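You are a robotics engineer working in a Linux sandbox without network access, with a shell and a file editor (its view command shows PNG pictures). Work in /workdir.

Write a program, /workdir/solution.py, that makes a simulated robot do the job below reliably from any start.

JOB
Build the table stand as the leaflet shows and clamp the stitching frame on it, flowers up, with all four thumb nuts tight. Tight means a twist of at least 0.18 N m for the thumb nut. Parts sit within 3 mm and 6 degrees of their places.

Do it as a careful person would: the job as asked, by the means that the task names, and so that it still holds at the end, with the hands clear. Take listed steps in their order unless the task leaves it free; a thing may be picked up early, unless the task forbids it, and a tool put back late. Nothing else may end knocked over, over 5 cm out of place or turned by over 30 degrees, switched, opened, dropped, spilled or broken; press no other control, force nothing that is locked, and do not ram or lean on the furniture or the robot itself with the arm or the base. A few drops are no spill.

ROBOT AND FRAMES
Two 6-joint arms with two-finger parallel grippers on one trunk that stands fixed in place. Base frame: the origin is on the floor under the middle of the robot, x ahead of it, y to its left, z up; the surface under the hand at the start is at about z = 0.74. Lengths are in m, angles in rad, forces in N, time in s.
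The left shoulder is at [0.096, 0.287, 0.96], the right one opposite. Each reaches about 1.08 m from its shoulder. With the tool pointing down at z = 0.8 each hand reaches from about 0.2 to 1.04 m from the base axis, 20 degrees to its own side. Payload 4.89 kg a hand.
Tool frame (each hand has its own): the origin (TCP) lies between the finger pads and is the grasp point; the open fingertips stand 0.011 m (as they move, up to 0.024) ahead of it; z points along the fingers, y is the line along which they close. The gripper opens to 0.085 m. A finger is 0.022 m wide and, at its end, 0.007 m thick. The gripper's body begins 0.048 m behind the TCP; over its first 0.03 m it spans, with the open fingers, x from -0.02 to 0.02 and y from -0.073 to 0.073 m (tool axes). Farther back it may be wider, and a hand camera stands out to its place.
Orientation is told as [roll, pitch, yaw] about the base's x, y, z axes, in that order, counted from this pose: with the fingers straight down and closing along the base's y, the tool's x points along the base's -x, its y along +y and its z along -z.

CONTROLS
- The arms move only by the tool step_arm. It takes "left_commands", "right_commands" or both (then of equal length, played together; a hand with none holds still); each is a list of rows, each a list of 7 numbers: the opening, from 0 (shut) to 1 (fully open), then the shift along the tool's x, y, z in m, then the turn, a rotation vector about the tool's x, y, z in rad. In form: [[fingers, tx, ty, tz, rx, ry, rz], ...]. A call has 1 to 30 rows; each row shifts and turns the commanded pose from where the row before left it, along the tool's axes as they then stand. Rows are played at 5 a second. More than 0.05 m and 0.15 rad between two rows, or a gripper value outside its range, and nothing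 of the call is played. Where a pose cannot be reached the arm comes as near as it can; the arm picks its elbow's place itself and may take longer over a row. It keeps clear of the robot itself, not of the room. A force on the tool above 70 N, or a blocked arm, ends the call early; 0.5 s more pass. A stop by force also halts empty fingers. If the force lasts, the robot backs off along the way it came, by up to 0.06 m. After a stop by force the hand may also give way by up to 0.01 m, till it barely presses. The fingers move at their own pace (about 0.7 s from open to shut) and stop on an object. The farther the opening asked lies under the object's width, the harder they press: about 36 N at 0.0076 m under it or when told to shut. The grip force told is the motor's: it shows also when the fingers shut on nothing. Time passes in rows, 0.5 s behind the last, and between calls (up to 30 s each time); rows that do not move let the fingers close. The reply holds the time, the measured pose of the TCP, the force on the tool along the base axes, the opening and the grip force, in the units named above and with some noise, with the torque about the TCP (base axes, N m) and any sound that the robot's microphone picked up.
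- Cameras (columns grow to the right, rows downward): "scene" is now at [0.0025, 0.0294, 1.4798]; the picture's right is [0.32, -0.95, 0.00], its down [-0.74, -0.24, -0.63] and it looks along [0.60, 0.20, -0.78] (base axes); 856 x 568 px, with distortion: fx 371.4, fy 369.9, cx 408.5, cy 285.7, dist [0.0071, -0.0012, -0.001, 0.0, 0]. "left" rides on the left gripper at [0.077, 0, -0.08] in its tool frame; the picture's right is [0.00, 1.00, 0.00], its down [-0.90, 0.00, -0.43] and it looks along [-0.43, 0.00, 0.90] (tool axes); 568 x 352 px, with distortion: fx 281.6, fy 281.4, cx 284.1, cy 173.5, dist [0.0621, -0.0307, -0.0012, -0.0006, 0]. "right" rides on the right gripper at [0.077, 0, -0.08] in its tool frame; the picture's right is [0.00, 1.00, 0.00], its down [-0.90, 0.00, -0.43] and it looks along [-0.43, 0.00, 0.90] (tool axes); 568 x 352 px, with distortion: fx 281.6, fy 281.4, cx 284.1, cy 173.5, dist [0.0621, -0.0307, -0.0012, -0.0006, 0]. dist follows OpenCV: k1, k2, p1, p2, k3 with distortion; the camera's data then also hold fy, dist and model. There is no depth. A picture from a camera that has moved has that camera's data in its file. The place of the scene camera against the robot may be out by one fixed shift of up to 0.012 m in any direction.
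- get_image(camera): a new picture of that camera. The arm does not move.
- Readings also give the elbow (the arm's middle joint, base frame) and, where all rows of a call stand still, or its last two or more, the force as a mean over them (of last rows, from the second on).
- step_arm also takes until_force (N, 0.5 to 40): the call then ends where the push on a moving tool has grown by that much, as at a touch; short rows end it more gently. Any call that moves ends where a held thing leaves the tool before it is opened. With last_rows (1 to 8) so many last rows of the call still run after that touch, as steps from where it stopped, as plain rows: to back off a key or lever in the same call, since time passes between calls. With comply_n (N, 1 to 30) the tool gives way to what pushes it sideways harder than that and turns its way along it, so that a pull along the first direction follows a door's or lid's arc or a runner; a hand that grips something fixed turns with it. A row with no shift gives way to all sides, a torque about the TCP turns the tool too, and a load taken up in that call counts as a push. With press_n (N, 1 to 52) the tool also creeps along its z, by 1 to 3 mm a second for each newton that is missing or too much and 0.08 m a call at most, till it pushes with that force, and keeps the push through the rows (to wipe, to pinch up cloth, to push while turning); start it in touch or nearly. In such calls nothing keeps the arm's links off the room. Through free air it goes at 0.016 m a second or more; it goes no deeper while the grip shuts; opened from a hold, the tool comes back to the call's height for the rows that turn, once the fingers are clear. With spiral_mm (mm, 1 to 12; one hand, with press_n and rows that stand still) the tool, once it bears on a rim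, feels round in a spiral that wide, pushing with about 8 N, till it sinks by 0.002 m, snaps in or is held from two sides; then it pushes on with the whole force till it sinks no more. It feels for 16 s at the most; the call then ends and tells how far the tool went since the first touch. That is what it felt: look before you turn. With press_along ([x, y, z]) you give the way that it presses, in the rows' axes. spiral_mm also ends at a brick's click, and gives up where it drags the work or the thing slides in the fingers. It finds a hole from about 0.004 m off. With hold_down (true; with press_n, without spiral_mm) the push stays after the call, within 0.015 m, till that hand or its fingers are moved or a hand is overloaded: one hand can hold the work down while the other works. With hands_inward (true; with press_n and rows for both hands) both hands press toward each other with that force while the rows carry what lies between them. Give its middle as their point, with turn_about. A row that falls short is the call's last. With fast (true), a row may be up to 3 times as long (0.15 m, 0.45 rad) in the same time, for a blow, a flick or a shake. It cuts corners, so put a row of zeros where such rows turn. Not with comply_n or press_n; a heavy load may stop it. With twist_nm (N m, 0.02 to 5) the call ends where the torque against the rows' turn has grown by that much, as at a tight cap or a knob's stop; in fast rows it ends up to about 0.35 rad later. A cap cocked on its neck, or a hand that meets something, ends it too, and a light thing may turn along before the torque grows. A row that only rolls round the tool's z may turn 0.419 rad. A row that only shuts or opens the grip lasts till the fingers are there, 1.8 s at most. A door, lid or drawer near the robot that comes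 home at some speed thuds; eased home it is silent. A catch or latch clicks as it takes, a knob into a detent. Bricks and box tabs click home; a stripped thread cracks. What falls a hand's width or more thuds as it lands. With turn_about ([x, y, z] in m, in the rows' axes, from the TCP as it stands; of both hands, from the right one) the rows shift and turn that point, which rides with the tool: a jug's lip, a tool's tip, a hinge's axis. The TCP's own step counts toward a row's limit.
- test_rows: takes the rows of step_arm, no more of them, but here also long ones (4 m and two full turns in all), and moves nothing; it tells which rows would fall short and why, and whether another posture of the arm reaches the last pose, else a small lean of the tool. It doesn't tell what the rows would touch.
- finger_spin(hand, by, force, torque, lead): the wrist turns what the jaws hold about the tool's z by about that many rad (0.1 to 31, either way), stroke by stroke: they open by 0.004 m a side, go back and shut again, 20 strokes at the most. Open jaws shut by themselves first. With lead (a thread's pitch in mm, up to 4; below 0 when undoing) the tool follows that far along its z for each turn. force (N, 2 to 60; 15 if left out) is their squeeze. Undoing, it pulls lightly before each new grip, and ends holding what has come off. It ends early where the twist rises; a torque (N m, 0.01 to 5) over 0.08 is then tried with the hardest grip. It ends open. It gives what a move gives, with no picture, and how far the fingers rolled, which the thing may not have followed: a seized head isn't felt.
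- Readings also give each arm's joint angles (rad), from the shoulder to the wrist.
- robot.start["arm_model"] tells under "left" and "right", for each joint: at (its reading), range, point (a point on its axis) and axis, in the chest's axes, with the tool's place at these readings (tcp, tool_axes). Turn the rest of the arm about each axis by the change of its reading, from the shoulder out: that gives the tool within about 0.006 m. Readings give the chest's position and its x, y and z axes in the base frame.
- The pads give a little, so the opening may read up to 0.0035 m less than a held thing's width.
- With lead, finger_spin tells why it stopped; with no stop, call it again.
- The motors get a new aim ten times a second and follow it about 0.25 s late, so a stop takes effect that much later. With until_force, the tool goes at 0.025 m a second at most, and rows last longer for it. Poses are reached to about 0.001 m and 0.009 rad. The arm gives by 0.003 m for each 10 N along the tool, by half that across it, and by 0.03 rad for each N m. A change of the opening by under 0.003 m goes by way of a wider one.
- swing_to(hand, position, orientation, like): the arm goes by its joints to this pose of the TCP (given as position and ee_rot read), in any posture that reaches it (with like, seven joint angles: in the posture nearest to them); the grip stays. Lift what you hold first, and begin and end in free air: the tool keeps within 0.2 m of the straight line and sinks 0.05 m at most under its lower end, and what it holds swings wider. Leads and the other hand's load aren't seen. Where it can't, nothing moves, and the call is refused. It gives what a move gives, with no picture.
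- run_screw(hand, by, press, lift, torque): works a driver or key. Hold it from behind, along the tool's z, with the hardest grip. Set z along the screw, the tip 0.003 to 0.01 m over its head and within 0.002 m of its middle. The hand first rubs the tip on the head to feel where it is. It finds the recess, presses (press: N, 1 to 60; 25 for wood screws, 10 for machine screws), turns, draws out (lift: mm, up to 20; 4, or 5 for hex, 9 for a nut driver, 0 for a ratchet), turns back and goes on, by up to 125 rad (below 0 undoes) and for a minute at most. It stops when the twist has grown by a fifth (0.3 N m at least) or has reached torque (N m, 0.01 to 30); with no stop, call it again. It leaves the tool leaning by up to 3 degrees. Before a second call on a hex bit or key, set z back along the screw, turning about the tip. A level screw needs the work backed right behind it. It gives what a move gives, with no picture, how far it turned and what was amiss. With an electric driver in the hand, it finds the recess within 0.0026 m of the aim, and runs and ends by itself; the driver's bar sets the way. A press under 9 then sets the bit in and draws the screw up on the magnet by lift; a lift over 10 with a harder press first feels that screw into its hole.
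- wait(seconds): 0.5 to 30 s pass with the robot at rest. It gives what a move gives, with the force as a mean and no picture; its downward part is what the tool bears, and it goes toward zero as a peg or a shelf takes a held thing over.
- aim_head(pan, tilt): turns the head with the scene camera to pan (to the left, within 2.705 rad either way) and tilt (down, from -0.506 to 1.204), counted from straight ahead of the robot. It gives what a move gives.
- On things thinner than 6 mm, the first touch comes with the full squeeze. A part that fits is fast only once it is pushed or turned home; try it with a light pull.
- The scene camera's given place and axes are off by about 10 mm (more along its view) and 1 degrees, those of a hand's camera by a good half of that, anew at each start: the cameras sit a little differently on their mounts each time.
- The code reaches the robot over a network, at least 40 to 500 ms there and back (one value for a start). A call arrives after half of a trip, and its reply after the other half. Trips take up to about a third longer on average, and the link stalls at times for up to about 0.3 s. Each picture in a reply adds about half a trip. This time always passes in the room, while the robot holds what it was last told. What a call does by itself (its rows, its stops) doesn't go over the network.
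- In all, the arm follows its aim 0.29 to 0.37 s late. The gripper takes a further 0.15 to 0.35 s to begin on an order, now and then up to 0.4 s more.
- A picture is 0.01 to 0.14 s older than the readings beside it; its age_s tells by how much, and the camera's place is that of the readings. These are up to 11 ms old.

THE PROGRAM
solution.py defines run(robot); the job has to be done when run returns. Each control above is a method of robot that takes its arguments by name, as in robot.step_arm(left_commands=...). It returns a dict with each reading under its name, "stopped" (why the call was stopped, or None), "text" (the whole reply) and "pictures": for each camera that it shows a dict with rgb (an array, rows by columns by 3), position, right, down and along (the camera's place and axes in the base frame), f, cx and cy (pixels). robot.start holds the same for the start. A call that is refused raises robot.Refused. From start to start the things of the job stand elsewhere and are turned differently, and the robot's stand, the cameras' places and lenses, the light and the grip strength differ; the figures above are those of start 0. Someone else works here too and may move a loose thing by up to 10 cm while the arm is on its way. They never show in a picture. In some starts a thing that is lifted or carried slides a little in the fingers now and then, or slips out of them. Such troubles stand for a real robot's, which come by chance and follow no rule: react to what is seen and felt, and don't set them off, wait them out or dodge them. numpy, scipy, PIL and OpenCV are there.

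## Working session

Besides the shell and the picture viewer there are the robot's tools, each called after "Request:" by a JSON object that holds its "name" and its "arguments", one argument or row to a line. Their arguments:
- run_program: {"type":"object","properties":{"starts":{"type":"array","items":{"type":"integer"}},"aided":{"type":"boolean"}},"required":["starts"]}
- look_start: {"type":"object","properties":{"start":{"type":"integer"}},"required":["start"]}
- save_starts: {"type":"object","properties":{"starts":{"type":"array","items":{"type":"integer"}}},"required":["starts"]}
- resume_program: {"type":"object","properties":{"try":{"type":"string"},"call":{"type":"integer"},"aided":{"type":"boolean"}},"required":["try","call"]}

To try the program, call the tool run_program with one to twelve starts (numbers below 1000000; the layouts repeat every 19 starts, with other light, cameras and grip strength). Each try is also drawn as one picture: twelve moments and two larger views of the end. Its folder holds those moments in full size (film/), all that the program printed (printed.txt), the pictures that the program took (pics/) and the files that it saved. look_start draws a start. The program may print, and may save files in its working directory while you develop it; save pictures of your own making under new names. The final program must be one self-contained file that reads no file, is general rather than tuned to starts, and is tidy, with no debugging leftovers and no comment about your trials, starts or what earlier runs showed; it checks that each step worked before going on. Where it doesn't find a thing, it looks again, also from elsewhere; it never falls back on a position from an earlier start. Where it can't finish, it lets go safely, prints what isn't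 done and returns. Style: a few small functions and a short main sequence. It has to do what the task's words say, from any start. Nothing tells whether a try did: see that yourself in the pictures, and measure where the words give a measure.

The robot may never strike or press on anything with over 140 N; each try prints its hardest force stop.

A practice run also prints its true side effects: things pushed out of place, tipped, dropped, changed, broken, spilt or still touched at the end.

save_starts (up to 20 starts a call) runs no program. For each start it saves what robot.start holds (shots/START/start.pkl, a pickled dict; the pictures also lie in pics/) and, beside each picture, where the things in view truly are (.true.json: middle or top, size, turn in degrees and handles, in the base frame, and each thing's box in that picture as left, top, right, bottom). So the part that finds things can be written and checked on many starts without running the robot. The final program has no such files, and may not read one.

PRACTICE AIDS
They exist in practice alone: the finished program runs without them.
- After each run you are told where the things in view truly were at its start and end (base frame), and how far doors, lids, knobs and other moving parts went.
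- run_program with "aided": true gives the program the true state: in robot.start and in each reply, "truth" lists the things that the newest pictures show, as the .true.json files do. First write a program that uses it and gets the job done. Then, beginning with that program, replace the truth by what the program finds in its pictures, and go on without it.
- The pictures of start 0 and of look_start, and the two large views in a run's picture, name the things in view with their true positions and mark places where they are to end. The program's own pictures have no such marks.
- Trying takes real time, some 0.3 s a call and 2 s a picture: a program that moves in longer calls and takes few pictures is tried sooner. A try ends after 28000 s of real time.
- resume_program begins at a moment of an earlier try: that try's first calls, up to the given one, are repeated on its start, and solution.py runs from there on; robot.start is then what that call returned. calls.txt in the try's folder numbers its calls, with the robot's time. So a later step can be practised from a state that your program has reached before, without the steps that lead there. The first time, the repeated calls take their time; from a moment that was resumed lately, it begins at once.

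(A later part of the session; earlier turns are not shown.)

```bash
cd /workdir && cat src/g_job.py
```

```text
# ---------------------------------------------------------------- measuring from close by

def measure(bench, part, view):
    """Correct a lying part's pose; True if it was about right. A card is seen edge on, which tells nothing along it."""
    spin = 0.2 * (part.kind not in ROUND or lean_of(part.T) > 0.2)
    score, T = bench.sight(part, [view], (0.004, 0.004, 0, 0, 0, spin))
    log('  seen', round(score, 2), pp(inv(part.T) @ T))
    dev_fit(part, T, bench.known(part))  # dev
    if score < 0.35:
        bench.lose(part)
        raise Setback(f'the {part.kind} is not where it was')
    before = part.T
    part.move_to(T @ pose((inv(T) @ before)[:3, 3] * (part.kind == 'card', 0, 0)))
    return sits(part, before)


def measure_in_hand(arm, view, jolted=False):
    """Correct where the held part sits in the fingers; False if it is not seen there. It is taken to have slid,
    or to have turned as well, only where that fits clearly better. A tall part hangs plumb unless it was jolted,
    and its slide is felt; a leg that is held by its stud may have turned round that."""
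    held, fits = arm.carried(view.tool), []
    roll, yaw = 0.04 if held.kind == 'frame' else 0.002, 0.1 if arm.width < 0.6 * arm.gripped else 0.003
    for slide, pitch in [(0, 0), (0, 0.05)][:1 + jolted] if held.kind in TALL else [(0, 0), (0.003, 0), (0.003, 0.05)]:
        changes = itertools.product((0, 1.5 * slide, 3 * slide), (0, -3 * pitch, 3 * pitch))
        starts = [shifted(view.tool, -UP * down) @ pose(turn=(0, turn, 0)) @ arm.load.T for down, turn in set(changes)]
        fits.append(best_fit(held, starts, [view], (0.002, 0.0002, slide, roll, pitch, yaw), (), view.tool))
    trust, sideways = 1.02 if jolted else 1.09, [norm((T @ inv(arm.load.T) - view.tool)[:2, 3]) for _, T in fits]
    score, T = fits[np.argmax([score / trust ** k / (1 + (sideways[k] / 0.005) ** 4) for k, (score, _) in enumerate(fits)])]
    log('  in hand', round(score, 2), pp(inv(view.tool) @ T @ inv(arm.load.T)), 'of', *[round(s, 2) for s, _ in fits])
    dev_fit(held, T, [])  # dev
    if score > 0.35 and held.kind != 'card':
        arm.load.move_to(inv(view.tool) @ T)
        if held.kind in TIPS:
            measure_tip(arm, view)
    return score > 0.35


def measure_tip(arm, view):
    """Correct the held part's swing in the fingers by its lower end alone, if that shows."""
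    tip, lever = Thing(arm.load.kind, view.tool @ arm.load.T, TIPS[arm.load.kind]), norm(arm.load.T[:3, 3])
    starts = [view.tool @ pose(turn=(0, swing / lever, 0)) @ arm.load.T for swing in np.linspace(-0.005, 0.005, 9)]
    score, T = best_fit(tip, starts, [view], (0, 0, 0, 0.0003 / lever, 0.002 / lever, 0), (), view.tool, (2, 2, 2))
    log('  tip', round(score, 2), len(view.shown(tip, ())), (inv(view.tool) @ T - arm.load.T)[:3, 3] * 1000)
    dev_fit(tip, T, [])  # dev
    if score > 0.5:
        arm.load.move_to(inv(view.tool) @ T)


def measure_stand(bench, views, hiding=()):
    """Correct the stand's pose; False if it is not where it was."""
    others = [*bench.known(bench.board), *hiding]
    stand = fit(bench.whole(bench.board), views, (0.001, 0.001, 0, 0, 0, 0.005), others, (6, 4, 3, 2, 2))
    score = likeness(stand, views, others)
    log('  stand', round(score, 2), [len(view.shown(stand, others)) for view in views], pp(inv(bench.board.T) @ stand.T, 2))
    if score > 0.33:
        bench.shift(bench.board, stand.T)
    else:
        bench.lose(bench.board)
    return score > 0.33


def measure_seat(bench, views, held, seat):
    """The seat's pose in the room, by the edges of just those parts that take the held one."""
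    kind, goal = PARTS[held.kind].base, Thing(held.kind, bench.board.T @ seat)
    bases = [thing for thing in bench.known() if thing.kind == kind and thing.is_near(goal, 0.005)]
    base = Thing(kind, bench.board.T, joined([(thing.shape, inv(bench.board.T) @ thing.T) for thing in bases], 0.003))
    others = [thing for thing in bench.known() if thing not in bases] + [held]
    fit(base, views, (0.0003, 0.0003, 0, 0, 0, 0.02 if kind == 'chart post' else 0.001), others, (3, 2, 2))
    log('  seat', round(likeness(base, views, others), 2), [len(view.shown(base, others)) for view in views], pp(inv(goal.T) @ base.T @ seat, 2))
    return base.T @ seat


def is_seen_sitting(bench, part, views):
    """Whether the pictures show the part at the pose that it is believed to have."""
    spin = 0.1 * (part.kind not in ROUND)
    fits = [bench.sight(part, views, spread) for spread in ((0.002, 0.002, 0, 0, 0, spin), (0.002, 0.002, 0.003, 0.05, 0.05, spin))]
    score, T = fits[int(fits[1][0] > 1.3 * fits[0][0])]
    log('  placed', part.kind, round(score, 2), pp(inv(part.T) @ T), 'of', *[round(s, 2) for s, _ in fits])
    dev_fit(part, T, bench.known(part))  # dev
    return score > 0.4 and sits(Thing(part.kind, T), part.T)


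# ---------------------------------------------------------------- feeling a part into its seat

TIGHT, TWIST = 0.19, 0.27


def feel_slide(arm, T, depth):
    """Touch the rim beside the opening with the load; gives how far that has slid down in the fingers."""
    rim = shifted(T, UP * depth + 0.004 * T[:3, 1])
    arm.move(shifted(rim, UP * 0.06))
    force = arm.force
    arm.play([shifted(rim, UP * z / 1000) for z in (*range(56, 12, -4), *range(12, -11, -2), -10, -10)], until_force=3)
    slide = arm.tool[2, 3] - 0.0003 * (arm.force - force)[2] - rim[2, 3] if arm.stopped else 0
    log('    slide', round(slide * 1000, 1), arm.force - force, bool(arm.stopped), arm.time)
    arm.play([shifted(arm.aim, UP * 0.004)])
    return slide


def peck(arm, T, depth, tries):
    """Dip the load into its opening, where that was seen and round about; gives the tool's end pose once it goes in."""
    lever = norm(arm.load.T[:3, 3])
    across, along = (0.0005 + 0.0015 * lever) * T[:3, 1], (0.0005 + 0.004 * lever) * np.cross(T[:3, 1], UP)
    force, steps = (3, [*range(-2, 6), 5.5, 5.5]) if arm.load.kind == 'card' else (25, [-1, 1, 3.3, 5.5, 5.5])
    for k in range(tries):
        here = shifted(T, np.sqrt(k) * (along * np.cos(2.4 * k) + across * np.sin(2.4 * k)))
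        arm.move(shifted(here, UP * (depth + 0.003)), step=0.02)
        here = shifted(here, (here - arm.tool)[:3, :3] @ arm.load.T[:3, 3] * (1, 1, 0))
        dip, torque = [shifted(here, UP * (depth - z / 1000)) for z in steps], arm.torque
        arm.play(dip, until_force=force)
        sunk, cocked = T[2, 3] + depth - arm.tool[2, 3], arm.load.kind in WIDE and norm(arm.torque - torque) > 0.13
        log('    peck', k, pp(pose(-T[:3, 3]) @ arm.tool @ inv(T) @ pose(T[:3, 3]), 2), 'F', arm.force, 'M', arm.torque - torque, arm.time)
        if sunk > 0.0033 and not cocked:
            return here
        T = shifted(T, UP * max(0, -sunk - 0.001))
    arm.play([shifted(arm.aim, UP * (arm.tool - arm.aim)[2, 3])])


def spiral(arm, T, depth):
    """Feel round on the rim for the opening; gives the tool's end pose if the load sinks in."""
    arm.move(shifted(T, UP * (max(depth, arm.tool[2, 3] - T[2, 3]) + 0.0015)), step=0.01)
    arm.play([arm.aim] * 2, press_n=9, spiral_mm=4, press_along=(-arm.aim[2, :3]).tolist())
    arm.take_up()
    log('    spiral', pp(pose(-T[:3, 3]) @ arm.tool @ inv(T) @ pose(T[:3, 3]), 2), arm.force, arm.time, tail(arm.reply))
    if arm.tool[2, 3] < T[2, 3] + depth - 0.003:
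        return shifted(arm.aim, UP * (T - arm.aim)[2, 3])


def lower(arm, T, depth):
    """Lower the load till it sits with the tool at T; False if it sticks much higher up, or if nothing bears it."""
    end, deeper = shifted(T, -0.002 * UP), shifted(T, -0.009 * UP)
    for force in (8, 18):
        arm.play(arm.between(arm.aim, end, 0.003) + [end] * 2, until_force=force)
        log('    lower', pp(pose(-T[:3, 3]) @ arm.tool @ inv(T) @ pose(T[:3, 3]), 2), arm.force, arm.torque, arm.time, bool(arm.stopped))
        if arm.tool[2, 3] < T[2, 3] + 0.002:
            break
    borne = arm.stopped or arm.force[2] > 2.5 or not arm.play(arm.between(arm.aim, deeper, 0.0015) + [deeper] * 2, until_force=3)
    log('    borne', bool(borne), (arm.tool - T)[2, 3] * 1000)
    return bool(borne) and arm.tool[2, 3] < T[2, 3] + 0.4 * depth


def find_opening(arm, T, depth):
    """The tool's end pose once the load has entered its seat, or None. A long load would only cock in a spiral."""
    if arm.load.kind in WIDE + TALL:
        return peck(arm, T, depth, 9)
    end = peck(arm, T, depth, 6)
    return spiral(arm, T, depth) if end is None else end


def insert(arm, T, depth):
    """Bring the load into a seat of this depth, with the tool to end at about T; False if it does not go in."""
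    end = find_opening(arm, T, depth)
    return end is not None and lower(arm, end, depth)


def rock_in(arm, T, depth):
    """Dip one corner of the card into the slot, slide it to the slot's end, and only then lower the other corner."""
    corners = [T @ arm.load.T @ mm(x=45 * side, yaw=90 - 90 * side) for side in BOTH]
    _, tilted, along = best((arm.spare(S := corner @ pose(turn=(0, 0.17, 0)) @ inv(corner) @ T), S, corner[:3, 0]) for corner in corners)
    end = find_opening(arm, shifted(tilted, -0.004 * along), depth)
    if end is None:
        return False
    aside = np.cross(UP, along) * (np.cross(UP, along) @ (end - tilted)[:3, 3])
    way = [shifted(S, aside + 0.002 * along + UP * (depth - 0.0055)) for S in (tilted, T)]
    arm.play(arm.between(arm.aim, way[0], 0.002) + arm.between(*way, 0.002), until_force=8)
    log('    rocked', arm.force, arm.torque)
    return lower(arm, shifted(T, aside), depth)


def spin(arm):
    """Run a loose nut two and a half turns down; False if it stops before that."""
    arm.call('finger_spin', hand=arm.side, by=15.5, force=15, torque=TWIST, lead=1)
    arm.take_up()
    arm.opening = float(arm.width)
    log('    spin', pp(arm.tool), arm.force, arm.width, arm.time, tail(arm.reply))
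    if 'nothing' in (arm.stopped or ''):
        raise Setback('the thumb nut has left the fingers')
    return not arm.stopped


def start_thread(arm, T, depth):
    """Set the nut on the stud and run it down to just over the clamp; False if no stud is felt."""
    arm.move(shifted(T, UP * (depth + 0.003)), step=0.01)
    force = arm.force
    arm.play([shifted(T, UP * (depth - z / 1000)) for z in (0, 2, 3.5, 3.5, 3.5)])
    log('    on stud', (arm.tool - T)[:3, 3] * 1000, arm.force - force)
    if (arm.tool - arm.aim)[2, 3] + 0.0003 * (arm.force - force)[2] < 0.0014:
        return False
    arm.play([shifted(T, UP * (depth - 0.002))] * 2)
    if spin(arm):
        arm.move(shifted(T, UP * 0.003))
        spin(arm)
    return True


# ---------------------------------------------------------------- picking and putting

def reach_for(bench, part, move):
    """Look at the part from close by and bring the open fingers round it; gives the tool's pose there."""
    arm = bench.use(move.arm)
    arm.opening = move.opening
    bench.go(backed(part.T @ move.hold, 0.075))
    if part.on is bench.board:
        if not measure_stand(bench, [arm.look()]):
            raise Setback('the stand is not where it was')
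    elif not measure(bench, part, arm.look()):
        arm.move(backed(part.T @ move.hold, 0.075))
        measure(bench, part, arm.look())
    T = part.T @ move.hold
    arm.move(backed(T, 0.05), T, until_force=8)
    return T


def grip(part, move):
    move.arm.grip(0)
    log('  gripped', round(float(move.arm.width) * 1000, 1), 'of', move.width * 1000, move.arm.force, move.arm.time, move.arm.reply.get(move.arm.side + '_finger_force'))
    if not max(move.width - 0.004, 0.0007) < move.arm.width < move.width + 0.003:
        raise Setback(f'the {part.kind} is not in the grip')


def lift(bench):
    """Raise the load a little, and take it out from under anything that stands over it."""
    arm, things = bench.arm, bench.known()
    arm.move(shifted(arm.aim, UP * 0.03), step=0.011)
    for by, heading in itertools.product((0, 0.03, 0.06), np.arange(8) * np.pi / 4):
        aside = shifted(arm.aim, by * level(heading))
        way = np.array(arm.between(arm.aim, aside, 0.01) + arm.between(aside, shifted(aside, UP * 0.1), 0.01))
        if arm.keeps_off(way, things, 0.001):
            log('   lift aside', by, heading) if by else 0  # dev
            return by and arm.move(aside, step=0.02)


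def pick(bench, part, move):
    """Grip the part and lift it off."""
    arm, T = move.arm, reach_for(bench, part, move)
    miss = pose((inv(T) @ arm.tool)[:3, 3] * (1, 0, 1), turn_of(inv(T) @ arm.tool) * (0, 1, 0))
    bench.lose(part)
    grip(part, move)
    bench.found(part, part.T)
    bench.held, arm.load, arm.gripped = part, Thing(part.kind, inv(move.hold @ miss)), float(arm.width)
    lift(bench)


def draw_back(arm, opening):
    arm.grip(opening)
    arm.move(backed(arm.aim, 0.025), backed(arm.aim, 0.085), step=0.03)


def let_go(bench, T, on=None):
    """Leave the held part at this pose and draw back."""
    arm, part = bench.arm, bench.held
    part.move_to(T)
    arm.load, bench.held, part.on = None, None, on
    draw_back(arm, max(arm.gripped + 0.008, float(arm.width)))


def line_up(bench, seat, depth, jolted):
    """Hold the part over its seat and measure both, anew if the stand has moved or the part has slid;
    gives the tool's end pose. If the camera will look past the seat there, it is shown the seat beforehand."""
    arm = bench.arm
    for attempt in range(4):
        before, goal = arm.load.T, bench.board.T @ seat
        over = shifted(goal @ inv(before), UP * (depth + 0.06))
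        views = bench.circle(arm, goal[:3, 3]) if lean_of(over @ MOUNT) > 1 else []
        bench.go(over)
        views.append(view := arm.look())
        if not measure_stand(bench, views, [arm.carried(view.tool)]):
            bench.look_again()
            continue
        if not measure_in_hand(arm, view, jolted) and (attempt or arm.load.kind not in TALL):
            raise Setback(f'the {arm.load.kind} is not seen in the hand')
        T = dev_offset(measure_seat(bench, views, arm.carried(view.tool), seat)) @ inv(arm.load.T)
        slide = feel_slide(arm, T, depth) if arm.load.kind in TALL else 0
        if abs(slide) < 0.003:
            return shifted(T, UP * slide)
        arm.load.move_to(inv(T) @ shifted(T @ before, -slide * UP))
    raise Setback(f'the {arm.load.kind} cannot be lined up')


def put(bench, seat):
    """Fit the held part into its seat on the stand, and see that it sits there."""
    arm, part = bench.arm, bench.held
    depth, feel = PARTS[part.kind].depth / 1000, {'thumb nut': start_thread, 'card': rock_in}.get(part.kind, insert)
    if not any(feel(arm, line_up(bench, seat, depth, attempt > 0), depth) for attempt in range(4)):
        raise Setback(f'the {part.kind} does not go in')
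    let_go(bench, shifted(bench.board.T @ seat, UP * 0.002 * (part.kind == 'thumb nut')), bench.board)
    if not is_seen_sitting(bench, part, bench.circle(arm, part.middle) if part.kind == 'card' else [arm.look()]):
        bench.lose(part)
        raise Setback(f'the {part.kind} does not sit in its place')


def set_down(bench, goal):
    """Put the held part on the table, or back into its rack. One that touches down early has slid in the fingers."""
    arm = bench.arm
    for attempt in range(3):
        bench.go(shifted(goal @ inv(arm.load.T), UP * 0.08))
        measure_in_hand(arm, arm.look(), attempt > 0)
        T = goal @ inv(arm.load.T)
        if not arm.play(arm.between(arm.aim, shifted(T, UP * 0.02), 0.005), until_force=5):
            arm.load.move_to(inv(shifted(T, UP * (arm.tool - T)[2, 3])) @ goal)
        elif insert(arm, T, 0.012):
            break
    let_go(bench, goal)


def free_hand(arm):
    """Lift what the hand holds, or else open it and draw it back."""
    if arm.load:
        arm.move(shifted(arm.aim, UP * 0.045), step=0.01)
    else:
        draw_back(arm, min(max(arm.opening, float(arm.width) + 0.008), 0.085))


def recover(bench):
    """After a setback: free the hand, look at the place again, and put back what is still held."""
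    arm = bench.arm
    arm.settle()
    arm.troubles.append(arm.tool)
    if bench.held and not arm.holds_on():
        bench.lose(bench.held)
        arm.load = bench.held = None
    with contextlib.suppress(Setback):
        free_hand(arm)
    bench.look_again()
    dev_truth(bench); dev_save(bench, '')  # dev
    if bench.held:
        set_down(bench, bench.held.T)


# ---------------------------------------------------------------- the job

def nudge(bench, part):
    """Push a part that cannot be gripped as it lies to where it has more room."""
    if push := Planner(bench.arms, bench.known(part)).push(part, bench.spots):
        arm, T, way = push
        log('nudge', arm.side, pp(part.T), pp(T), way * 1000)
        bench.use(arm).opening = 0
        bench.go(backed(T, 0.05))
        arm.move(T, until_force=4)
        arm.play(arm.between(T, shifted(T, way), 0.004), until_force=4)
    bench.lose(part)


def choose(bench, kind, place):
    """The part of this kind that is easiest to move, its move, and whether that ends at the place or on the table.
    One that lies in the way at the place comes first. If none can be gripped, one is nudged."""
    goals = alike(kind, bench.board.T @ place)
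    parts = [thing for thing in bench.known() if thing.kind == kind and thing.on is not bench.board]
    parts = [part for part in parts if part.gap_to(Thing(kind, goals[0])) < 0.005] or parts
    parts = [part for part in parts if part is DEV.get('last')] or parts  # dev
    planners = {part: Planner(bench.arms, bench.known(part)) for part in parts}
    moves = [(-move.cost, part, move) for part in parts if (move := planners[part].move(kind, part.T, goals))]
    if kind in DEV.get('nudge', []): DEV['nudge'].remove(kind); nudge(bench, parts[0]); raise Setback('dev nudge')  # dev
    if moves:
        return *best(moves)[1:], True
    for cramped, part in itertools.product((False, True), parts):
        if move := planners[part].relay(part, goals, bench.spots, bench.board.T[2, 3], cramped):
            return part, move, False
    for part in parts[:1]:
        nudge(bench, part)
    raise Setback(f'no {kind} can be taken')


def mount(bench, kind, place):
    """Take a part of this kind to this place of the stand, by way of the table if it needs another grip."""
    for _ in range(5):
        if part := bench.mounted(kind, place):
            return part
        part, move, direct = choose(bench, kind, place)
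        seat = inv(bench.board.T) @ move.goal
        log(kind, pp(place, 0), direct, round(move.cost, 2), move.arm.side, pp(part.T), pp(inv(move.hold)), round(move.opening, 3), '' if direct else pp(move.goal))
        pick(bench, part, move)
        dev_drop(bench, seat); dev_fake(bench)  # dev
        if direct:
            put(bench, seat)
            continue
        set_down(bench, move.goal)
        if not is_seen_sitting(bench, part, [move.arm.look()]):
            bench.lose(part)
            bench.look_again()
    raise Setback(f'no grip takes the {kind} to its place')


def visit(bench, part):
    """Bring the open fingers round a part that is on the stand; gives the move and the tool's pose."""
    move = Planner(bench.arms, bench.known(part)).move(part.kind, part.T, part.T[None])
    if not move:
        raise Setback(f'the {part.kind} on the stand cannot be reached')
    log('visit', part.kind, round(move.cost, 2), move.arm.side)
    return move, reach_for(bench, part, move)


def square_up(bench, clamp):
    """Straighten a loose clamp on its stud by gripping it once."""
    move, _ = visit(bench, clamp)
    grip(clamp, move)
    draw_back(move.arm, move.width + 0.008)


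def twist(nut, move, T, torque):
    """Turn the nut by up to half a turn with the hardest grip; True if it resists with this torque."""
    arm = move.arm
    arm.move(T @ pose(turn=UP * (arm.posture(T)[1] - 1.5)))
    grip(nut, move)
    before = arm.tool  # dev
    arm.play([arm.aim @ pose(turn=UP * angle) for angle in np.linspace(0.1, 3, 30)], twist_nm=torque)
    resists = 'torque grew' in (arm.stopped or '')
    log('TW', torque, resists, 'by %.2f' % turn_of(inv(before) @ arm.tool)[2], arm.force, arm.torque[2])
    arm.grip(move.width + 0.01)
    return resists


def tighten(bench, nut, place):
    """Turn a nut that is on its stud down till it is tight, then a little more if the grip is strong enough."""
    nut.move_to(bench.board.T @ place @ mm(z=1))
    move, T = visit(bench, nut)
    bench.lose(nut)
    if not any(twist(nut, move, T, TIGHT) for _ in range(8)):
        raise Setback('the nut does not get tight')
    twist(nut, move, T, TWIST)
    dev_twist(move.arm, T)  # dev
    bench.found(nut, bench.board.T @ place)
    nut.on = bench.board
    draw_back(move.arm, move.arm.opening)


def fasten(bench, kind, place):
    """Run a nut down this stud, straighten the clamp under it, and make it tight."""
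    nut = mount(bench, kind, place)
    if DEV.get('loose'): return  # dev
    square_up(bench, min((t for t in bench.known() if t.kind == 'toe clamp'), key=lambda t: norm(t.middle - nut.middle)))
    tighten(bench, nut, place)


def build(bench, left):
    """Work through the steps, and strike each off once it is done."""
    if not dev_restore(bench):  # dev
        bench.get_to_know()
    dev_lay(bench)  # dev
    for kind, places in STEPS:
        step, bench.begun[kind] = fasten if kind == 'thumb nut' else mount, places
        for place in sorted(places, key=lambda T: -norm((bench.board.T @ T)[:3, 3] - bench.arms[0].foot)):
            if RESUME and bench.mounted(kind, place): left.remove(kind); continue  # dev
            if kind not in DEV.get('only', [kind]): continue  # dev
            dev_save(bench, kind)  # dev
            if kind in (STOP_AT, DEV.get('stop')): raise Setback('stop')  # dev
            if DEV.get('go_on'): dev_go_on(bench, lambda: keep_trying(lambda: step(bench, kind, place), lambda: recover(bench), 4), kind); continue  # dev
            keep_trying(lambda: step(bench, kind, place), lambda: recover(bench), 8)
            left.remove(kind)
    dev_save(bench, kind)  # dev
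    dev_end(bench)  # dev


def inspect(bench):
    """The parts that pictures from all sides do not show in their places, not even from close by."""
    def in_doubt(part, views):
        near = bench.shows(part, views)
        return near and not any(is_seen_sitting(bench, part, [view]) for view in near)

    views = bench.circle(bench.arms[0], bench.board.middle + 0.07 * UP)
    bench.shift(bench.board, bench.sight(bench.board, views)[1])
    parts = [part for part in bench.known() if part.on is bench.board and in_doubt(part, views)]
    return [part.kind for part in parts if in_doubt(part, bench.circle(bench.arms[0], part.middle))]


def withdraw(bench):
    """Put back what is held, and take both hands clear."""
    with contextlib.suppress(Setback):
        bench.arm.settle()
        free_hand(bench.arm)
        if bench.held:
            set_down(bench, bench.held.T)
    with contextlib.suppress(Setback):
        bench.use(None)


def run(robot):
    robot = dev_start(robot)  # dev
    bench = Bench(robot)
    left = [kind for kind, places in STEPS for _ in places]
    try:
        build(bench, left)
        left = inspect(bench)
    except Setback as setback:
        print('stopped:', setback)
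    withdraw(bench)
    print('not done: ' + ', '.join(left) if left else 'the stand is built and the frame is clamped')
```

```bash
cd /workdir && cat src/d_arm.py src/e_plan.py
```

```text
# ---------------------------------------------------------------- arms

class Setback(Exception):
    """A step did not work."""


class Arm:
    """One arm: its readings, the pose last asked of it, and what it holds."""

    def __init__(self, robot, side):
        self.robot, self.side, self.sign = robot, side, 1 if side == 'left' else -1
        self.foot = np.add(robot.start['chest position'], robot.start['arm_model'][side]['point'][0])
        self.bias = robot.start[f'{side}_position'] - (camera_pose(robot.start['pictures'][side]) @ inv(MOUNT))[:3, 3]
        self.note(robot.start)
        self.aim, self.doubt, self.opening, self.parked = self.tool, 0.25, 0.085, False
        self.load, self.gripped, self.troubles, self.surroundings = None, 0, [], []
        self.camera = Camera(robot.start['pictures'][side])
        self.park = pose((0.36, self.sign * 0.66, 1.08)) @ DOWN

    def note(self, reply):
        place, turn, self.force, self.torque, self.width = (
            np.array(reply[f'{self.side}_{key}']) for key in ('position', 'ee_rot', 'force', 'ft_torque', 'gripper_width'))
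        self.tool, self.stopped = pose(place - self.bias, Rotation.from_euler('xyz', turn).as_rotvec()) @ DOWN, reply['stopped']
        self.time, self.reply = reply['time_s'], reply  # dev

    def call(self, control, **arguments):
        try:
            self.note(getattr(self.robot, control)(**arguments))
        except self.robot.Refused as refusal:
            raise Setback(f'{control} was refused: {refusal}') from None

    def posture(self, T):
        """For tool poses: the room to spare within the arm's reach and off the robot's base and other shoulder,
        the wrist's roll, the arm's heading, and its joints from the hand to the elbow."""
        x, z = T[..., :3, 0], T[..., :3, 2]
        wrist = T[..., :3, 3] - 0.242 * z - self.foot
        heading = np.arctan2(wrist[..., 1], wrist[..., 0]) + self.sign * np.arcsin(0.134 / np.maximum(norm(wrist[..., :2], axis=-1), 0.14))
        left = level(heading + np.pi / 2)
        out = unit(cross(z, left))
        knee = wrist - 0.1 * out
        end = knee + self.sign * 0.134 * left
        far = norm(end, axis=-1)
        bend = np.arccos(np.clip((0.425 ** 2 + far ** 2 - 0.392 ** 2) / (2 * 0.425 * far), -1, 1))[..., None]
        elbow = 0.425 * unit(np.cos(bend) * end + np.sin(bend) * cross(end, left))
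        joints = np.stack([wrist + 0.07 * z, wrist - 0.02 * z, knee - 0.02 * out, end, elbow], -2) + self.foot
        ahead, aside, high = np.moveaxis(joints[..., :4, :], -1, 0)
        clear = np.minimum(np.maximum(ahead - 0.27, high - 0.86), np.maximum(ahead - 0.31, self.sign * aside + 0.18)).min(-1)
        spare = np.min([0.817 - far, far - 0.2, 0.275 - 0.3 * abs(self.sign * (z * left).sum(-1) + 0.08), clear], 0)
        return spare, np.arctan2(-(x * cross(out, z)).sum(-1), -(x * out).sum(-1)), heading, joints

    def spare(self, T):
        spare, roll = self.posture(T)[:2]
        return np.minimum(spare, 0.5 * (3.0 - abs(roll)))

    def between(self, start, end, step=0.048, turn=0.13):
        """Poses from start to end on a straight line, with the wrist never rolling through its limit."""
        ends = []
        for T in (start, end):
            axis = np.cross(-UP, T[:3, 2])
            lean = unit(axis) * np.arctan2(norm(axis), -T[2, 2])
            about = sum(self.posture(T)[1:3])
            ends.append(np.r_[T[:3, 3], lean[:2], about + wrap(turn_of(pose(turn=-lean) @ T @ DOWN)[2] - about)])
        way = ends[1] - ends[0]
        count = int(max(norm(way[:3]) / step, (norm(way[3:5]) + abs(way[5])) / turn)) + 1
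        return [pose(c[:3], (*c[3:5], 0)) @ pose(turn=UP * c[5]) @ DOWN for c in np.linspace(*ends, count + 1)[1:]]

    def play(self, poses, **options):
        """Send the tool through these poses; False if the move was stopped."""
        for k in range(0, len(poses), 30):
            rows = []
            for T in poses[k:k + 30]:
                step, self.aim = inv(self.aim) @ T, T
                rows.append(np.round([self.opening / 0.085, *step[:3, 3], *turn_of(step)], 7).tolist())
            self.call('step_arm', **{f'{self.side}_commands': rows}, **options)
            dev_trace(self, poses[k:k + 30], options)  # dev
            if self.stopped:
                log('   stopped', self.stopped[:100], self.force, pp(self.tool), self.width)
                self.take_up()
                if self.load and not self.holds_on():
                    raise Setback(f'the {self.load.kind} slipped out')
                if 'blocked' in self.stopped:
                    raise Setback(f'the {self.side} arm is blocked')
                return False
            if norm((self.tool - self.aim)[:3, 3]) > 0.025 and 'press_n' not in options:
                self.take_up()
                raise Setback(f'the {self.side} arm fell short')
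        return True

    def holds_on(self):
        return min(0.6 * self.gripped, 0.003) < self.width < self.gripped + 0.004

    def take_up(self):
        """After a stop or a move that the robot steered, the aim is where the tool is, less what the arm gives."""
        self.aim = shifted(self.tool, -0.00015 * (self.force + self.tool[:3, 2] * (self.tool[:3, 2] @ self.force)))
        self.doubt = 0.25

    def settle(self):
        self.call('wait', seconds=1)
        self.take_up()

    def move(self, *targets, step=0.048, **options):
        """Move through free air and come to rest. The longer the way, the more of the miss is taken into the aim."""
        poses = [self.aim]
        for target in targets:
            poses += self.between(poses[-1], target, step)
        self.doubt += 0.01 + (2 * norm(poses[-1][:3, 3] - poses[0][:3, 3])) ** 2
        if not self.play(poses[1:] + poses[-1:] * 2, **options):
            raise Setback(f'the {self.side} arm was stopped: {self.stopped}')
        miss, share = inv(self.aim) @ self.tool, self.doubt / (self.doubt + 0.3)
        log('      miss', (self.tool - self.aim)[:3, 3] * 1000, np.degrees(turn_of(self.tool @ inv(self.aim))), round(share, 2), level=2)
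        if norm(miss[:3, 3]) > 0.004 or norm(turn_of(miss)) > 0.012:
            self.take_up()
        else:
            self.aim, self.doubt = self.aim @ pose(miss[:3, 3] * share), self.doubt * (1 - share)

    def grip(self, opening):
        self.opening = opening
        self.play([self.aim])

    def look(self, masked=None):
        view = View(self.robot.get_image(camera=self.side)['pictures'][self.side], self.camera, float(self.width), masked)
        log('      mount', pp(inv(self.tool) @ view.tool, 2), level=2)
        dev_view(view, self.side)  # dev
        return view

    def looking(self, eye, target, heading=0.0):
        """The tool pose from which the camera looks at the target."""
        along = unit(np.subtract(target, eye))
        right = unit(np.cross(level(heading), along))
        T = pose(eye)
        T[:3, :3] = np.c_[right, np.cross(along, right), along]
        return T @ inv(MOUNT)

    def room(self, poses, openings, things, enough, least):
        """How far hand and arm keep from the table and the things at these tool poses; no closer look below `least`."""
        joints = self.posture(poses)[3]
        links, gap, things = np.linspace(joints[:, :-1], joints[:, 1:], 7), enough, [*things, *self.surroundings]
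        for points, radius in ((links[:, :, :2].reshape(-1, 3), 0.057), (links[:, :, 2:].reshape(-1, 3), 0.075)):
            gaps = [thing.gap_from(points, radius + enough) for thing in things]
            gap = min(gap, min([points[:, 2].min() - TABLE, *gaps]) - radius)
        for T, opening in zip(poses, openings):
            if gap < least:
                break
            hand = Thing('hand', T, gripper(round(opening * 1000)))
            gap = min(gap, hand.low[2] - TABLE + 0.001, *(hand.gap_to(thing, gap) for thing in things))
        return gap

    def carried(self, T):
        """What the hand holds, as it would stand at this tool pose."""
        return Thing(self.load.kind, T @ self.load.T)

    def keeps_off(self, poses, things, gap, slide=0):
        """Whether arm, hand and load keep this far from the things at these poses, also if the load slides down."""
        loads = (self.carried(shifted(T, -slide * UP)) for T in poses if self.load)
        return (self.room(poses, itertools.repeat(max(self.width, self.opening)), things, gap + 0.001, gap) > gap
                and all(load.gap_to(thing, gap + 0.001) > gap for load in loads for thing in things))

    def is_free(self, poses, things):
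        """Whether the arm can pass these poses, well above the table and clear of the things."""
        lowest = min([poses[:, 2, 3].min() - 0.03] + [self.carried(T).low[2] - 0.02 for T in poses if self.load])
        return (lowest > TABLE + 0.04 and self.posture(poses)[0].min() > min(self.posture(poses[0])[0], 0) - 0.005
                and self.keeps_off(poses, things, 0.012, 0.02))

    def leant(self, T):
        """The pose, with the fingers leant away from the shoulder as far as it takes to be within reach."""
        axis, place = unit(np.cross(T[:3, 3] - self.foot, UP)), pose(T[:3, 3])
        poses = (place @ pose(turn=axis * angle) @ inv(place) @ T for angle in np.arange(0, 0.6, 0.05))
        return next((S for S in poses if self.posture(S)[0] > 0.012), T)

    def travel(self, target, things):
        """Go up, across and down to the target, no higher than the things on the way ask for; if need be by a detour."""
        lowest = min(self.aim[2, 3], target[2, 3])
        for detour, height in itertools.product(([], [pose((0.62, 0.2 * self.sign, 0)) @ DOWN]), np.arange(lowest, 1.25, 0.02)):
            stops = [self.leant(shifted(T, UP * (height - T[2, 3]))) if height > T[2, 3] else T for T in (self.aim, *detour, target)]
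            way = np.array(sum((self.between(*ends, 0.02, 0.15) for ends in itertools.pairwise(stops)), stops[:1]))
            if self.is_free(way, things):
                log('   travel', self.side, round(height, 3), 'spare', self.posture(way)[0].min().round(3), 'detour' * len(detour), level=2)
                return self.move(*(stops if height > lowest else stops[1:-1]), target)
        raise Setback(f'no free way for the {self.side} arm')


# ---------------------------------------------------------------- choosing grips

# A grip: its point (mm), the axis it closes along, the width there, how far the fingertips reach past the point,
# how far the hand is set towards the camera's side so that the part's end shows, and what speaks against it.
Grip = collections.namedtuple('Grip', 'point axis width bite offset cost', defaults=[0, 0])
# A part: how deep it goes in (mm), how many turns of it are alike, what it goes on, its grips,
# and the ways it can lie (roll and pitch in degrees), the most upright first.
Part = collections.namedtuple('Part', 'depth turns base grips rests')
PARTS = {
    'dish': Part(6, 2, 'board', [Grip((0, 0, 18), 1, 41.9, 7)] + [Grip((38.3 * s, 0, 19), 0, 3, 7, cost=0.6) for s in BOTH] +
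                 [Grip((0, 19.5 * s, 19), 1, 3, 7, cost=0.6) for s in BOTH], [(0, 0), (90, 0), (0, 90), (180, 0)]),
    'pincushion': Part(13, 24, 'board', [Grip((0, 0, 24), 0, 40, 5.5)], [(0, 0), (45.4, 0), (90, 0), (122, 0), (180, 0)]),
    'leg': Part(15, 4, 'board', [Grip((0, 0, z), k, 24, 14, 0, z < 90) for z in (93, 55) for k in (0, 1)] +
                [Grip((0, 0, 125), k, 6, 7, cost=1.5) for k in (0, 1)], [(0, 0), (90, 0)]),
    'side bar': Part(43, 1, 'leg', [Grip((0, y, 8), 0, 39, 5, 15, abs(y) / 50) for y in (0, -45, 45)] +
                     [Grip((15, 0, 9.7), 2, 19.4, 5), Grip((-14, 0, 6), 2, 12, 6)],
                     [(0, 0), (0, 45), (0, -45), (0, 90), (0, -90), (90, 0), (-90, 0), (180, -6.2)]),
    'frame': Part(8, 1, 'side bar', [Grip((0, 67 * y, 9), 1, 16, 4, 40) for y in BOTH], [(0, 0)]),
    'toe clamp': Part(27, 1, 'leg', [Grip((0, 9, 11), 0, 24, 6), Grip((0, 0, 14), 1, 46, 5, cost=0.6), Grip((0, -10, 16), 0, 24, 3.5, cost=0.9)],
                      [(0, 0), (0, 90), (0, -90), (-90, 0), (180, 0)]),
    'thumb nut': Part(7, 24, 'leg', [Grip((0, 0, 11), 0, 25.5, 6)], [(0, 0), (90, 0), (180, 0)]),
    'chart post': Part(15, 2, 'board', [Grip((0, 0, 149), 1, 14, 7)] + [Grip((0, 0, 105), k, 16, 7, cost=0.6) for k in (0, 1)],
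                       [(90, 0), (0, 72)]),
    'card': Part(12, 2, 'chart post', [Grip((0, 0, 54), 1, 1.5, 10)], [(90, 0)]),
}
TALL, WIDE = ('leg', 'chart post', 'card'), ('side bar', 'frame')
TILTS = np.radians([0, 6, -6, 12, -12, 18, -18, 25, -25, 35, -35, 45, -45, 55, -55, 64, -64])
Move = collections.namedtuple('Move', 'cost arm hold width opening goal')


def resting(kind, rest, z, lean=(0, 0, 0)):
    """The pose of a part that lies so on a surface at this height, its middle over the origin."""
    T = pose(turn=lean) @ pose(turn=Rotation.from_euler('xy', rest, degrees=True).as_rotvec())
    corners = carry(T, SHAPES[kind].corners)
    return shifted(T, (*-(T[:3, :3] @ SHAPES[kind].middle)[:2], z - corners[:, 2].min()))


def shows_tip(shape, hold):
    """Whether the hand's camera sees the lower end of a part that is held so."""
    camera, tip = hold @ MOUNT, shape.solids[0][1][0] + 0.003 * UP
    return ((shape.entries(camera[:3, 3], tip).min(1) > 1) & (unit(tip - camera[:3, 3]) @ camera[:3, 2] > 0.86)).any()


def finger_axes(kind, grip, down):
    """The ways, in the part's frame, in which a tool that points about down can take this grip."""
    axes = [np.eye(3)[grip.axis]]
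    if kind in ROUND:
        axes = [level(np.arctan2(down[0], -down[1]) + a) for a in np.arange(12 if abs(down[2]) > 0.95 else 1) * np.pi / 12]
    for y in (sign * axis for axis in axes for sign in BOTH if abs(axis @ down) < 0.75):
        z = unit(down - y * (down @ y))
        nearest = np.eye(3)[np.argmax(abs(z))] * np.sign(z[np.argmax(abs(z))])
        z = nearest if nearest @ z > 0.97 else z
        yield np.c_[np.cross(y, z), y, z]


@functools.lru_cache(100)
def holds(kind, down, tilt, cramped):
    """Tool poses, in the part's frame, that grip it; each with its width and its cost. Cramped ones are shallow and off centre.
    Where the table is in the way, tilted fingers grip with their lower corners; a leg between racks is nipped by its top."""
    found, sine = [], np.sin(tilt)
    for grip in PARTS[kind].grips:
        most = (np.max((1000 * SHAPES[kind].corners - grip.point) @ down) - 2.5 - 11 * abs(sine)) / np.cos(tilt)
        bites = set(np.minimum((grip.bite, grip.bite - 7 * abs(sine)), max(most, 1.5)) - 3 * cramped)
        bites |= {1.9 - grip.width / 2} if cramped and kind == 'leg' and grip.width > 20 and not tilt else set()
        for axes, bite, aside in itertools.product(finger_axes(kind, grip, np.array(down)), bites, (-6, 6) if cramped else (0,)):
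            T = pose((grip.point + axes[:, 0] * (np.multiply((1, 1, 0), grip.offset) + aside)) / 1000)
            T[:3, :3], raised = axes, max(0, bite - most) * np.cos(tilt) / (sine + 1e-9)
            hold = T @ pose(turn=(0, tilt, 0)) @ mm(raised, 0, bite - 1000 * fingertip(grip.width / 1000))
            cost = grip.cost + (bite < -5) + (0.5 + 0.4 * (kind in TALL)) * (kind in TIPS and not shows_tip(SHAPES[kind], hold))
            found += [(hold, grip.width / 1000, cost)] * int(abs(raised) < 9.5)
    return found


def backed(T, by):
    return T @ pose(-UP * by)


def alike(kind, goal):
    """The poses in which the part looks the same as at the goal."""
    return np.array([goal @ mm(yaw=360 * k / PARTS[kind].turns) for k in range(PARTS[kind].turns)])


def sits(part, T):
    """Whether the part is at this pose; a nut may be anywhere along its thread, and a card leans."""
    shift, turn = part.middle - Thing(part.kind, T).middle, turn_of(inv(T) @ part.T)
    shift *= {'thumb nut': (1, 1, 0.4), 'card': 0.6}.get(part.kind, 1)
    return norm(shift) < 0.003 and norm(turn[:2] if part.kind in (*ROUND, 'leg') else turn) < 0.1


class Planner:
    """Finds grips and moves among things that stay where they are."""

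    def __init__(self, arms, things):
        self.arms, self.things, self.strains = arms, things, {}

    def strain(self, arm, T, kind, at, width, opening):
        """What speaks against gripping or letting go of a part at a pose with the tool at T; inf if it can't be done."""
        key = arm.side, opening, *np.round(T, 3).ravel()
        if key not in self.strains:
            part, self.strains[key] = Thing(kind, at), np.inf
            poses = np.array([T, T] + [backed(T, by) for by in (0.03, 0.06, 0.1)] + [shifted(T, UP * by) for by in (0.03, 0.06, 0.1, 0.14)])
            spare = min(arm.spare(poses[:6]).min(), arm.spare(shifted(T, UP * (0.925 - part.low[2]))) + 0.02)
            if spare > 0.008 and Thing('hand', T, gripper(round(opening * 1000))).gap_to(part, 0.001) > 0.0005:
                near = [thing for thing in self.things if thing.is_near(part, 0.3)]
                gap = arm.room(poses, [width] + [opening] * 4 + [width] * 4, near, 0.01, 0.0015)
                if gap > 0.0015:
                    self.strains[key] = 0.6 * (1 - gap / 0.01) ** 2 + 10 * max(0, 0.05 - spare) + 0.8 * lean_of(T)
                    self.strains[key] += 0.25 * sum(is_close(T, other) for other in arm.troubles)
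        return self.strains[key]

    def move(self, kind, start, goals, cramped=False):
        """The easiest way to take a part from this pose to one of the goals, or None."""
        easiest, bound = None, np.inf
        steepest = 0.03 if kind == 'thumb nut' and goals[0, 2, 3] > TABLE + 0.1 else 1.15
        for tilt, arm in itertools.product(TILTS, self.arms):
            ways = holds(kind, tuple(-start[2, :3]), tilt, cramped)
            for hold, width, cost in sorted(ways, key=lambda way: (start @ way[0])[:3, 0] @ (arm.foot - start[:3, 3]) > 0):
                ends, cost = goals @ hold, cost + 0.1 * (arm.sign < 0)
                least = np.where(-ends[:, 2, 2] > np.cos(steepest), 0.8 * lean_of(ends), np.inf)
                if cost + 0.8 * lean_of(start @ hold) + least.min() >= bound:
                    continue
                narrow = self.strain(arm, start @ hold, kind, start, width, width + 0.009)
                if cost + narrow + least.min() >= bound:
                    continue
                pick, opening = min((narrow + 0.15, width + 0.009),
                                    (self.strain(arm, start @ hold, kind, start, width, width + 0.018), width + 0.018))
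                spare, roll = arm.posture(ends)[:2]
                for k in np.argsort(abs(roll)):
                    if spare[k] > 0.008 and cost + pick + least[k] < bound:
                        total = cost + pick + self.strain(arm, ends[k], kind, goals[k], width, width + 0.008)
                        if total < bound:
                            easiest, bound = Move(total, arm, hold, width, opening, goals[k]), total - 0.04
        return easiest

    def relays(self, part, spots, height, cramped):
        """Moves that lay the part at one of these spots of the table, no less upright than it is, and never on a thin peg."""
        spots = [spot for spot in spots if all(thing.gap_from(np.array([[*spot, height]]), 0.05) > 0.045 for thing in self.things)]
        for rest, spot in itertools.product(PARTS[part.kind].rests[part.kind == 'pincushion':], spots[:14]):
            lying = resting(part.kind, rest, height)
            for yaws in np.radians([[0, 30], [60, 90], [120, 150]]) if lying[2, 2] > part.T[2, 2] - 0.3 else ():
                stops = [Thing(part.kind, pose((*spot, 0), UP * yaw) @ lying) for yaw in (*yaws, *yaws + np.pi)]
                stops = [alike(part.kind, stop.T) for stop in stops if all(stop.gap_to(thing) > 0.01 for thing in self.things)]
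                if stops and (move := self.move(part.kind, part.T, np.concatenate(stops), cramped)):
                    yield move

    def relay(self, part, goals, spots, height, cramped):
        """The best move to the table from which the part can go on to one of the goals; failing that,
        one that leaves it more nearly upright, or lets it tip over onto its base; or None."""
        options = [(-np.inf, None)]
        spots = sorted(spots, key=lambda spot: norm(spot - part.middle[:2]) + norm(spot - goals[0, :2, 3]))
        for move in itertools.islice(self.relays(part, spots, height, cramped), 12):
            if onward := self.move(part.kind, move.goal, goals):
                options.append((-move.cost - 1.5 * onward.cost, move))
                if onward.cost < 0.6:
                    break
            elif move.goal[2, 2] > min(part.T[2, 2] + 0.3, 0.65):
                upright = shifted(resting(part.kind, (0, 0), height), Thing(part.kind, move.goal).middle * (1, 1, 0))
                onward = self.move(part.kind, move.goal, np.array([upright @ mm(yaw=yaw) for yaw in range(0, 360, 30)]))
                options.append((-10 - move.cost - (onward.cost if onward else 10), move))
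        return best(options)[1]

    def push(self, part, spots):
        """An arm, its tool's pose and its way, to push the part with shut fingers to where it has more room; or None."""
        def room(way):
            moved = Thing(part.kind, shifted(part.T, way))
            return sum(min(gap := moved.gap_to(thing), 10 * gap) for thing in self.things)

        ways = [0.04 * unit(np.append(spot - part.middle[:2], 0)) for spot in spots if norm(spot - part.middle[:2]) > 0.06]
        for way in sorted(ways, key=room, reverse=True)[:len(ways) // 2]:
            points = sorted(part.skin[::len(part.skin) // 40], key=lambda point: norm(np.cross(point - part.middle, way)))
            for tilt, point, turn, arm in itertools.product((0, 0.45, -0.45), points, range(4), self.arms):
                heading = np.arctan2(way[1], way[0]) + turn * np.pi / 2
                T = backed(pose(point - 0.4 * way - 0.004 * UP, UP * heading) @ pose(turn=(0, tilt, 0)) @ DOWN, fingertip(0))
                if all(self.strain(arm, shifted(T, k * way), part.kind, shifted(part.T, k * way), 0, 0) < np.inf for k in (0, 0.5, 1)):
                    return arm, T, way


# Where the parts go, in the leaflet's order, from the middle of the board's underside; y points away from the dish.
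STEPS = [
    ('dish', [mm(-40, -112, 16)]),
    ('pincushion', [mm(55, -112, 9)]),
    ('leg', [mm(x, y, 7) for x, y in POSTS]),
    ('side bar', [mm(119.5 * x, 0, 112, 90 - 90 * x) for x in BOTH]),
    ('frame', [mm(0, 0, 124)]),
    ('toe clamp', [mm(x, np.sign(y) * 86, 128, 90 - 90 * np.sign(y)) for x, y in POSTS]),
    ('thumb nut', [mm(x, y, 148) for x, y in POSTS]),
    ('chart post', [mm(0, 122, 7)]),
    ('card', [mm(0, 122, 152)]),
]
```

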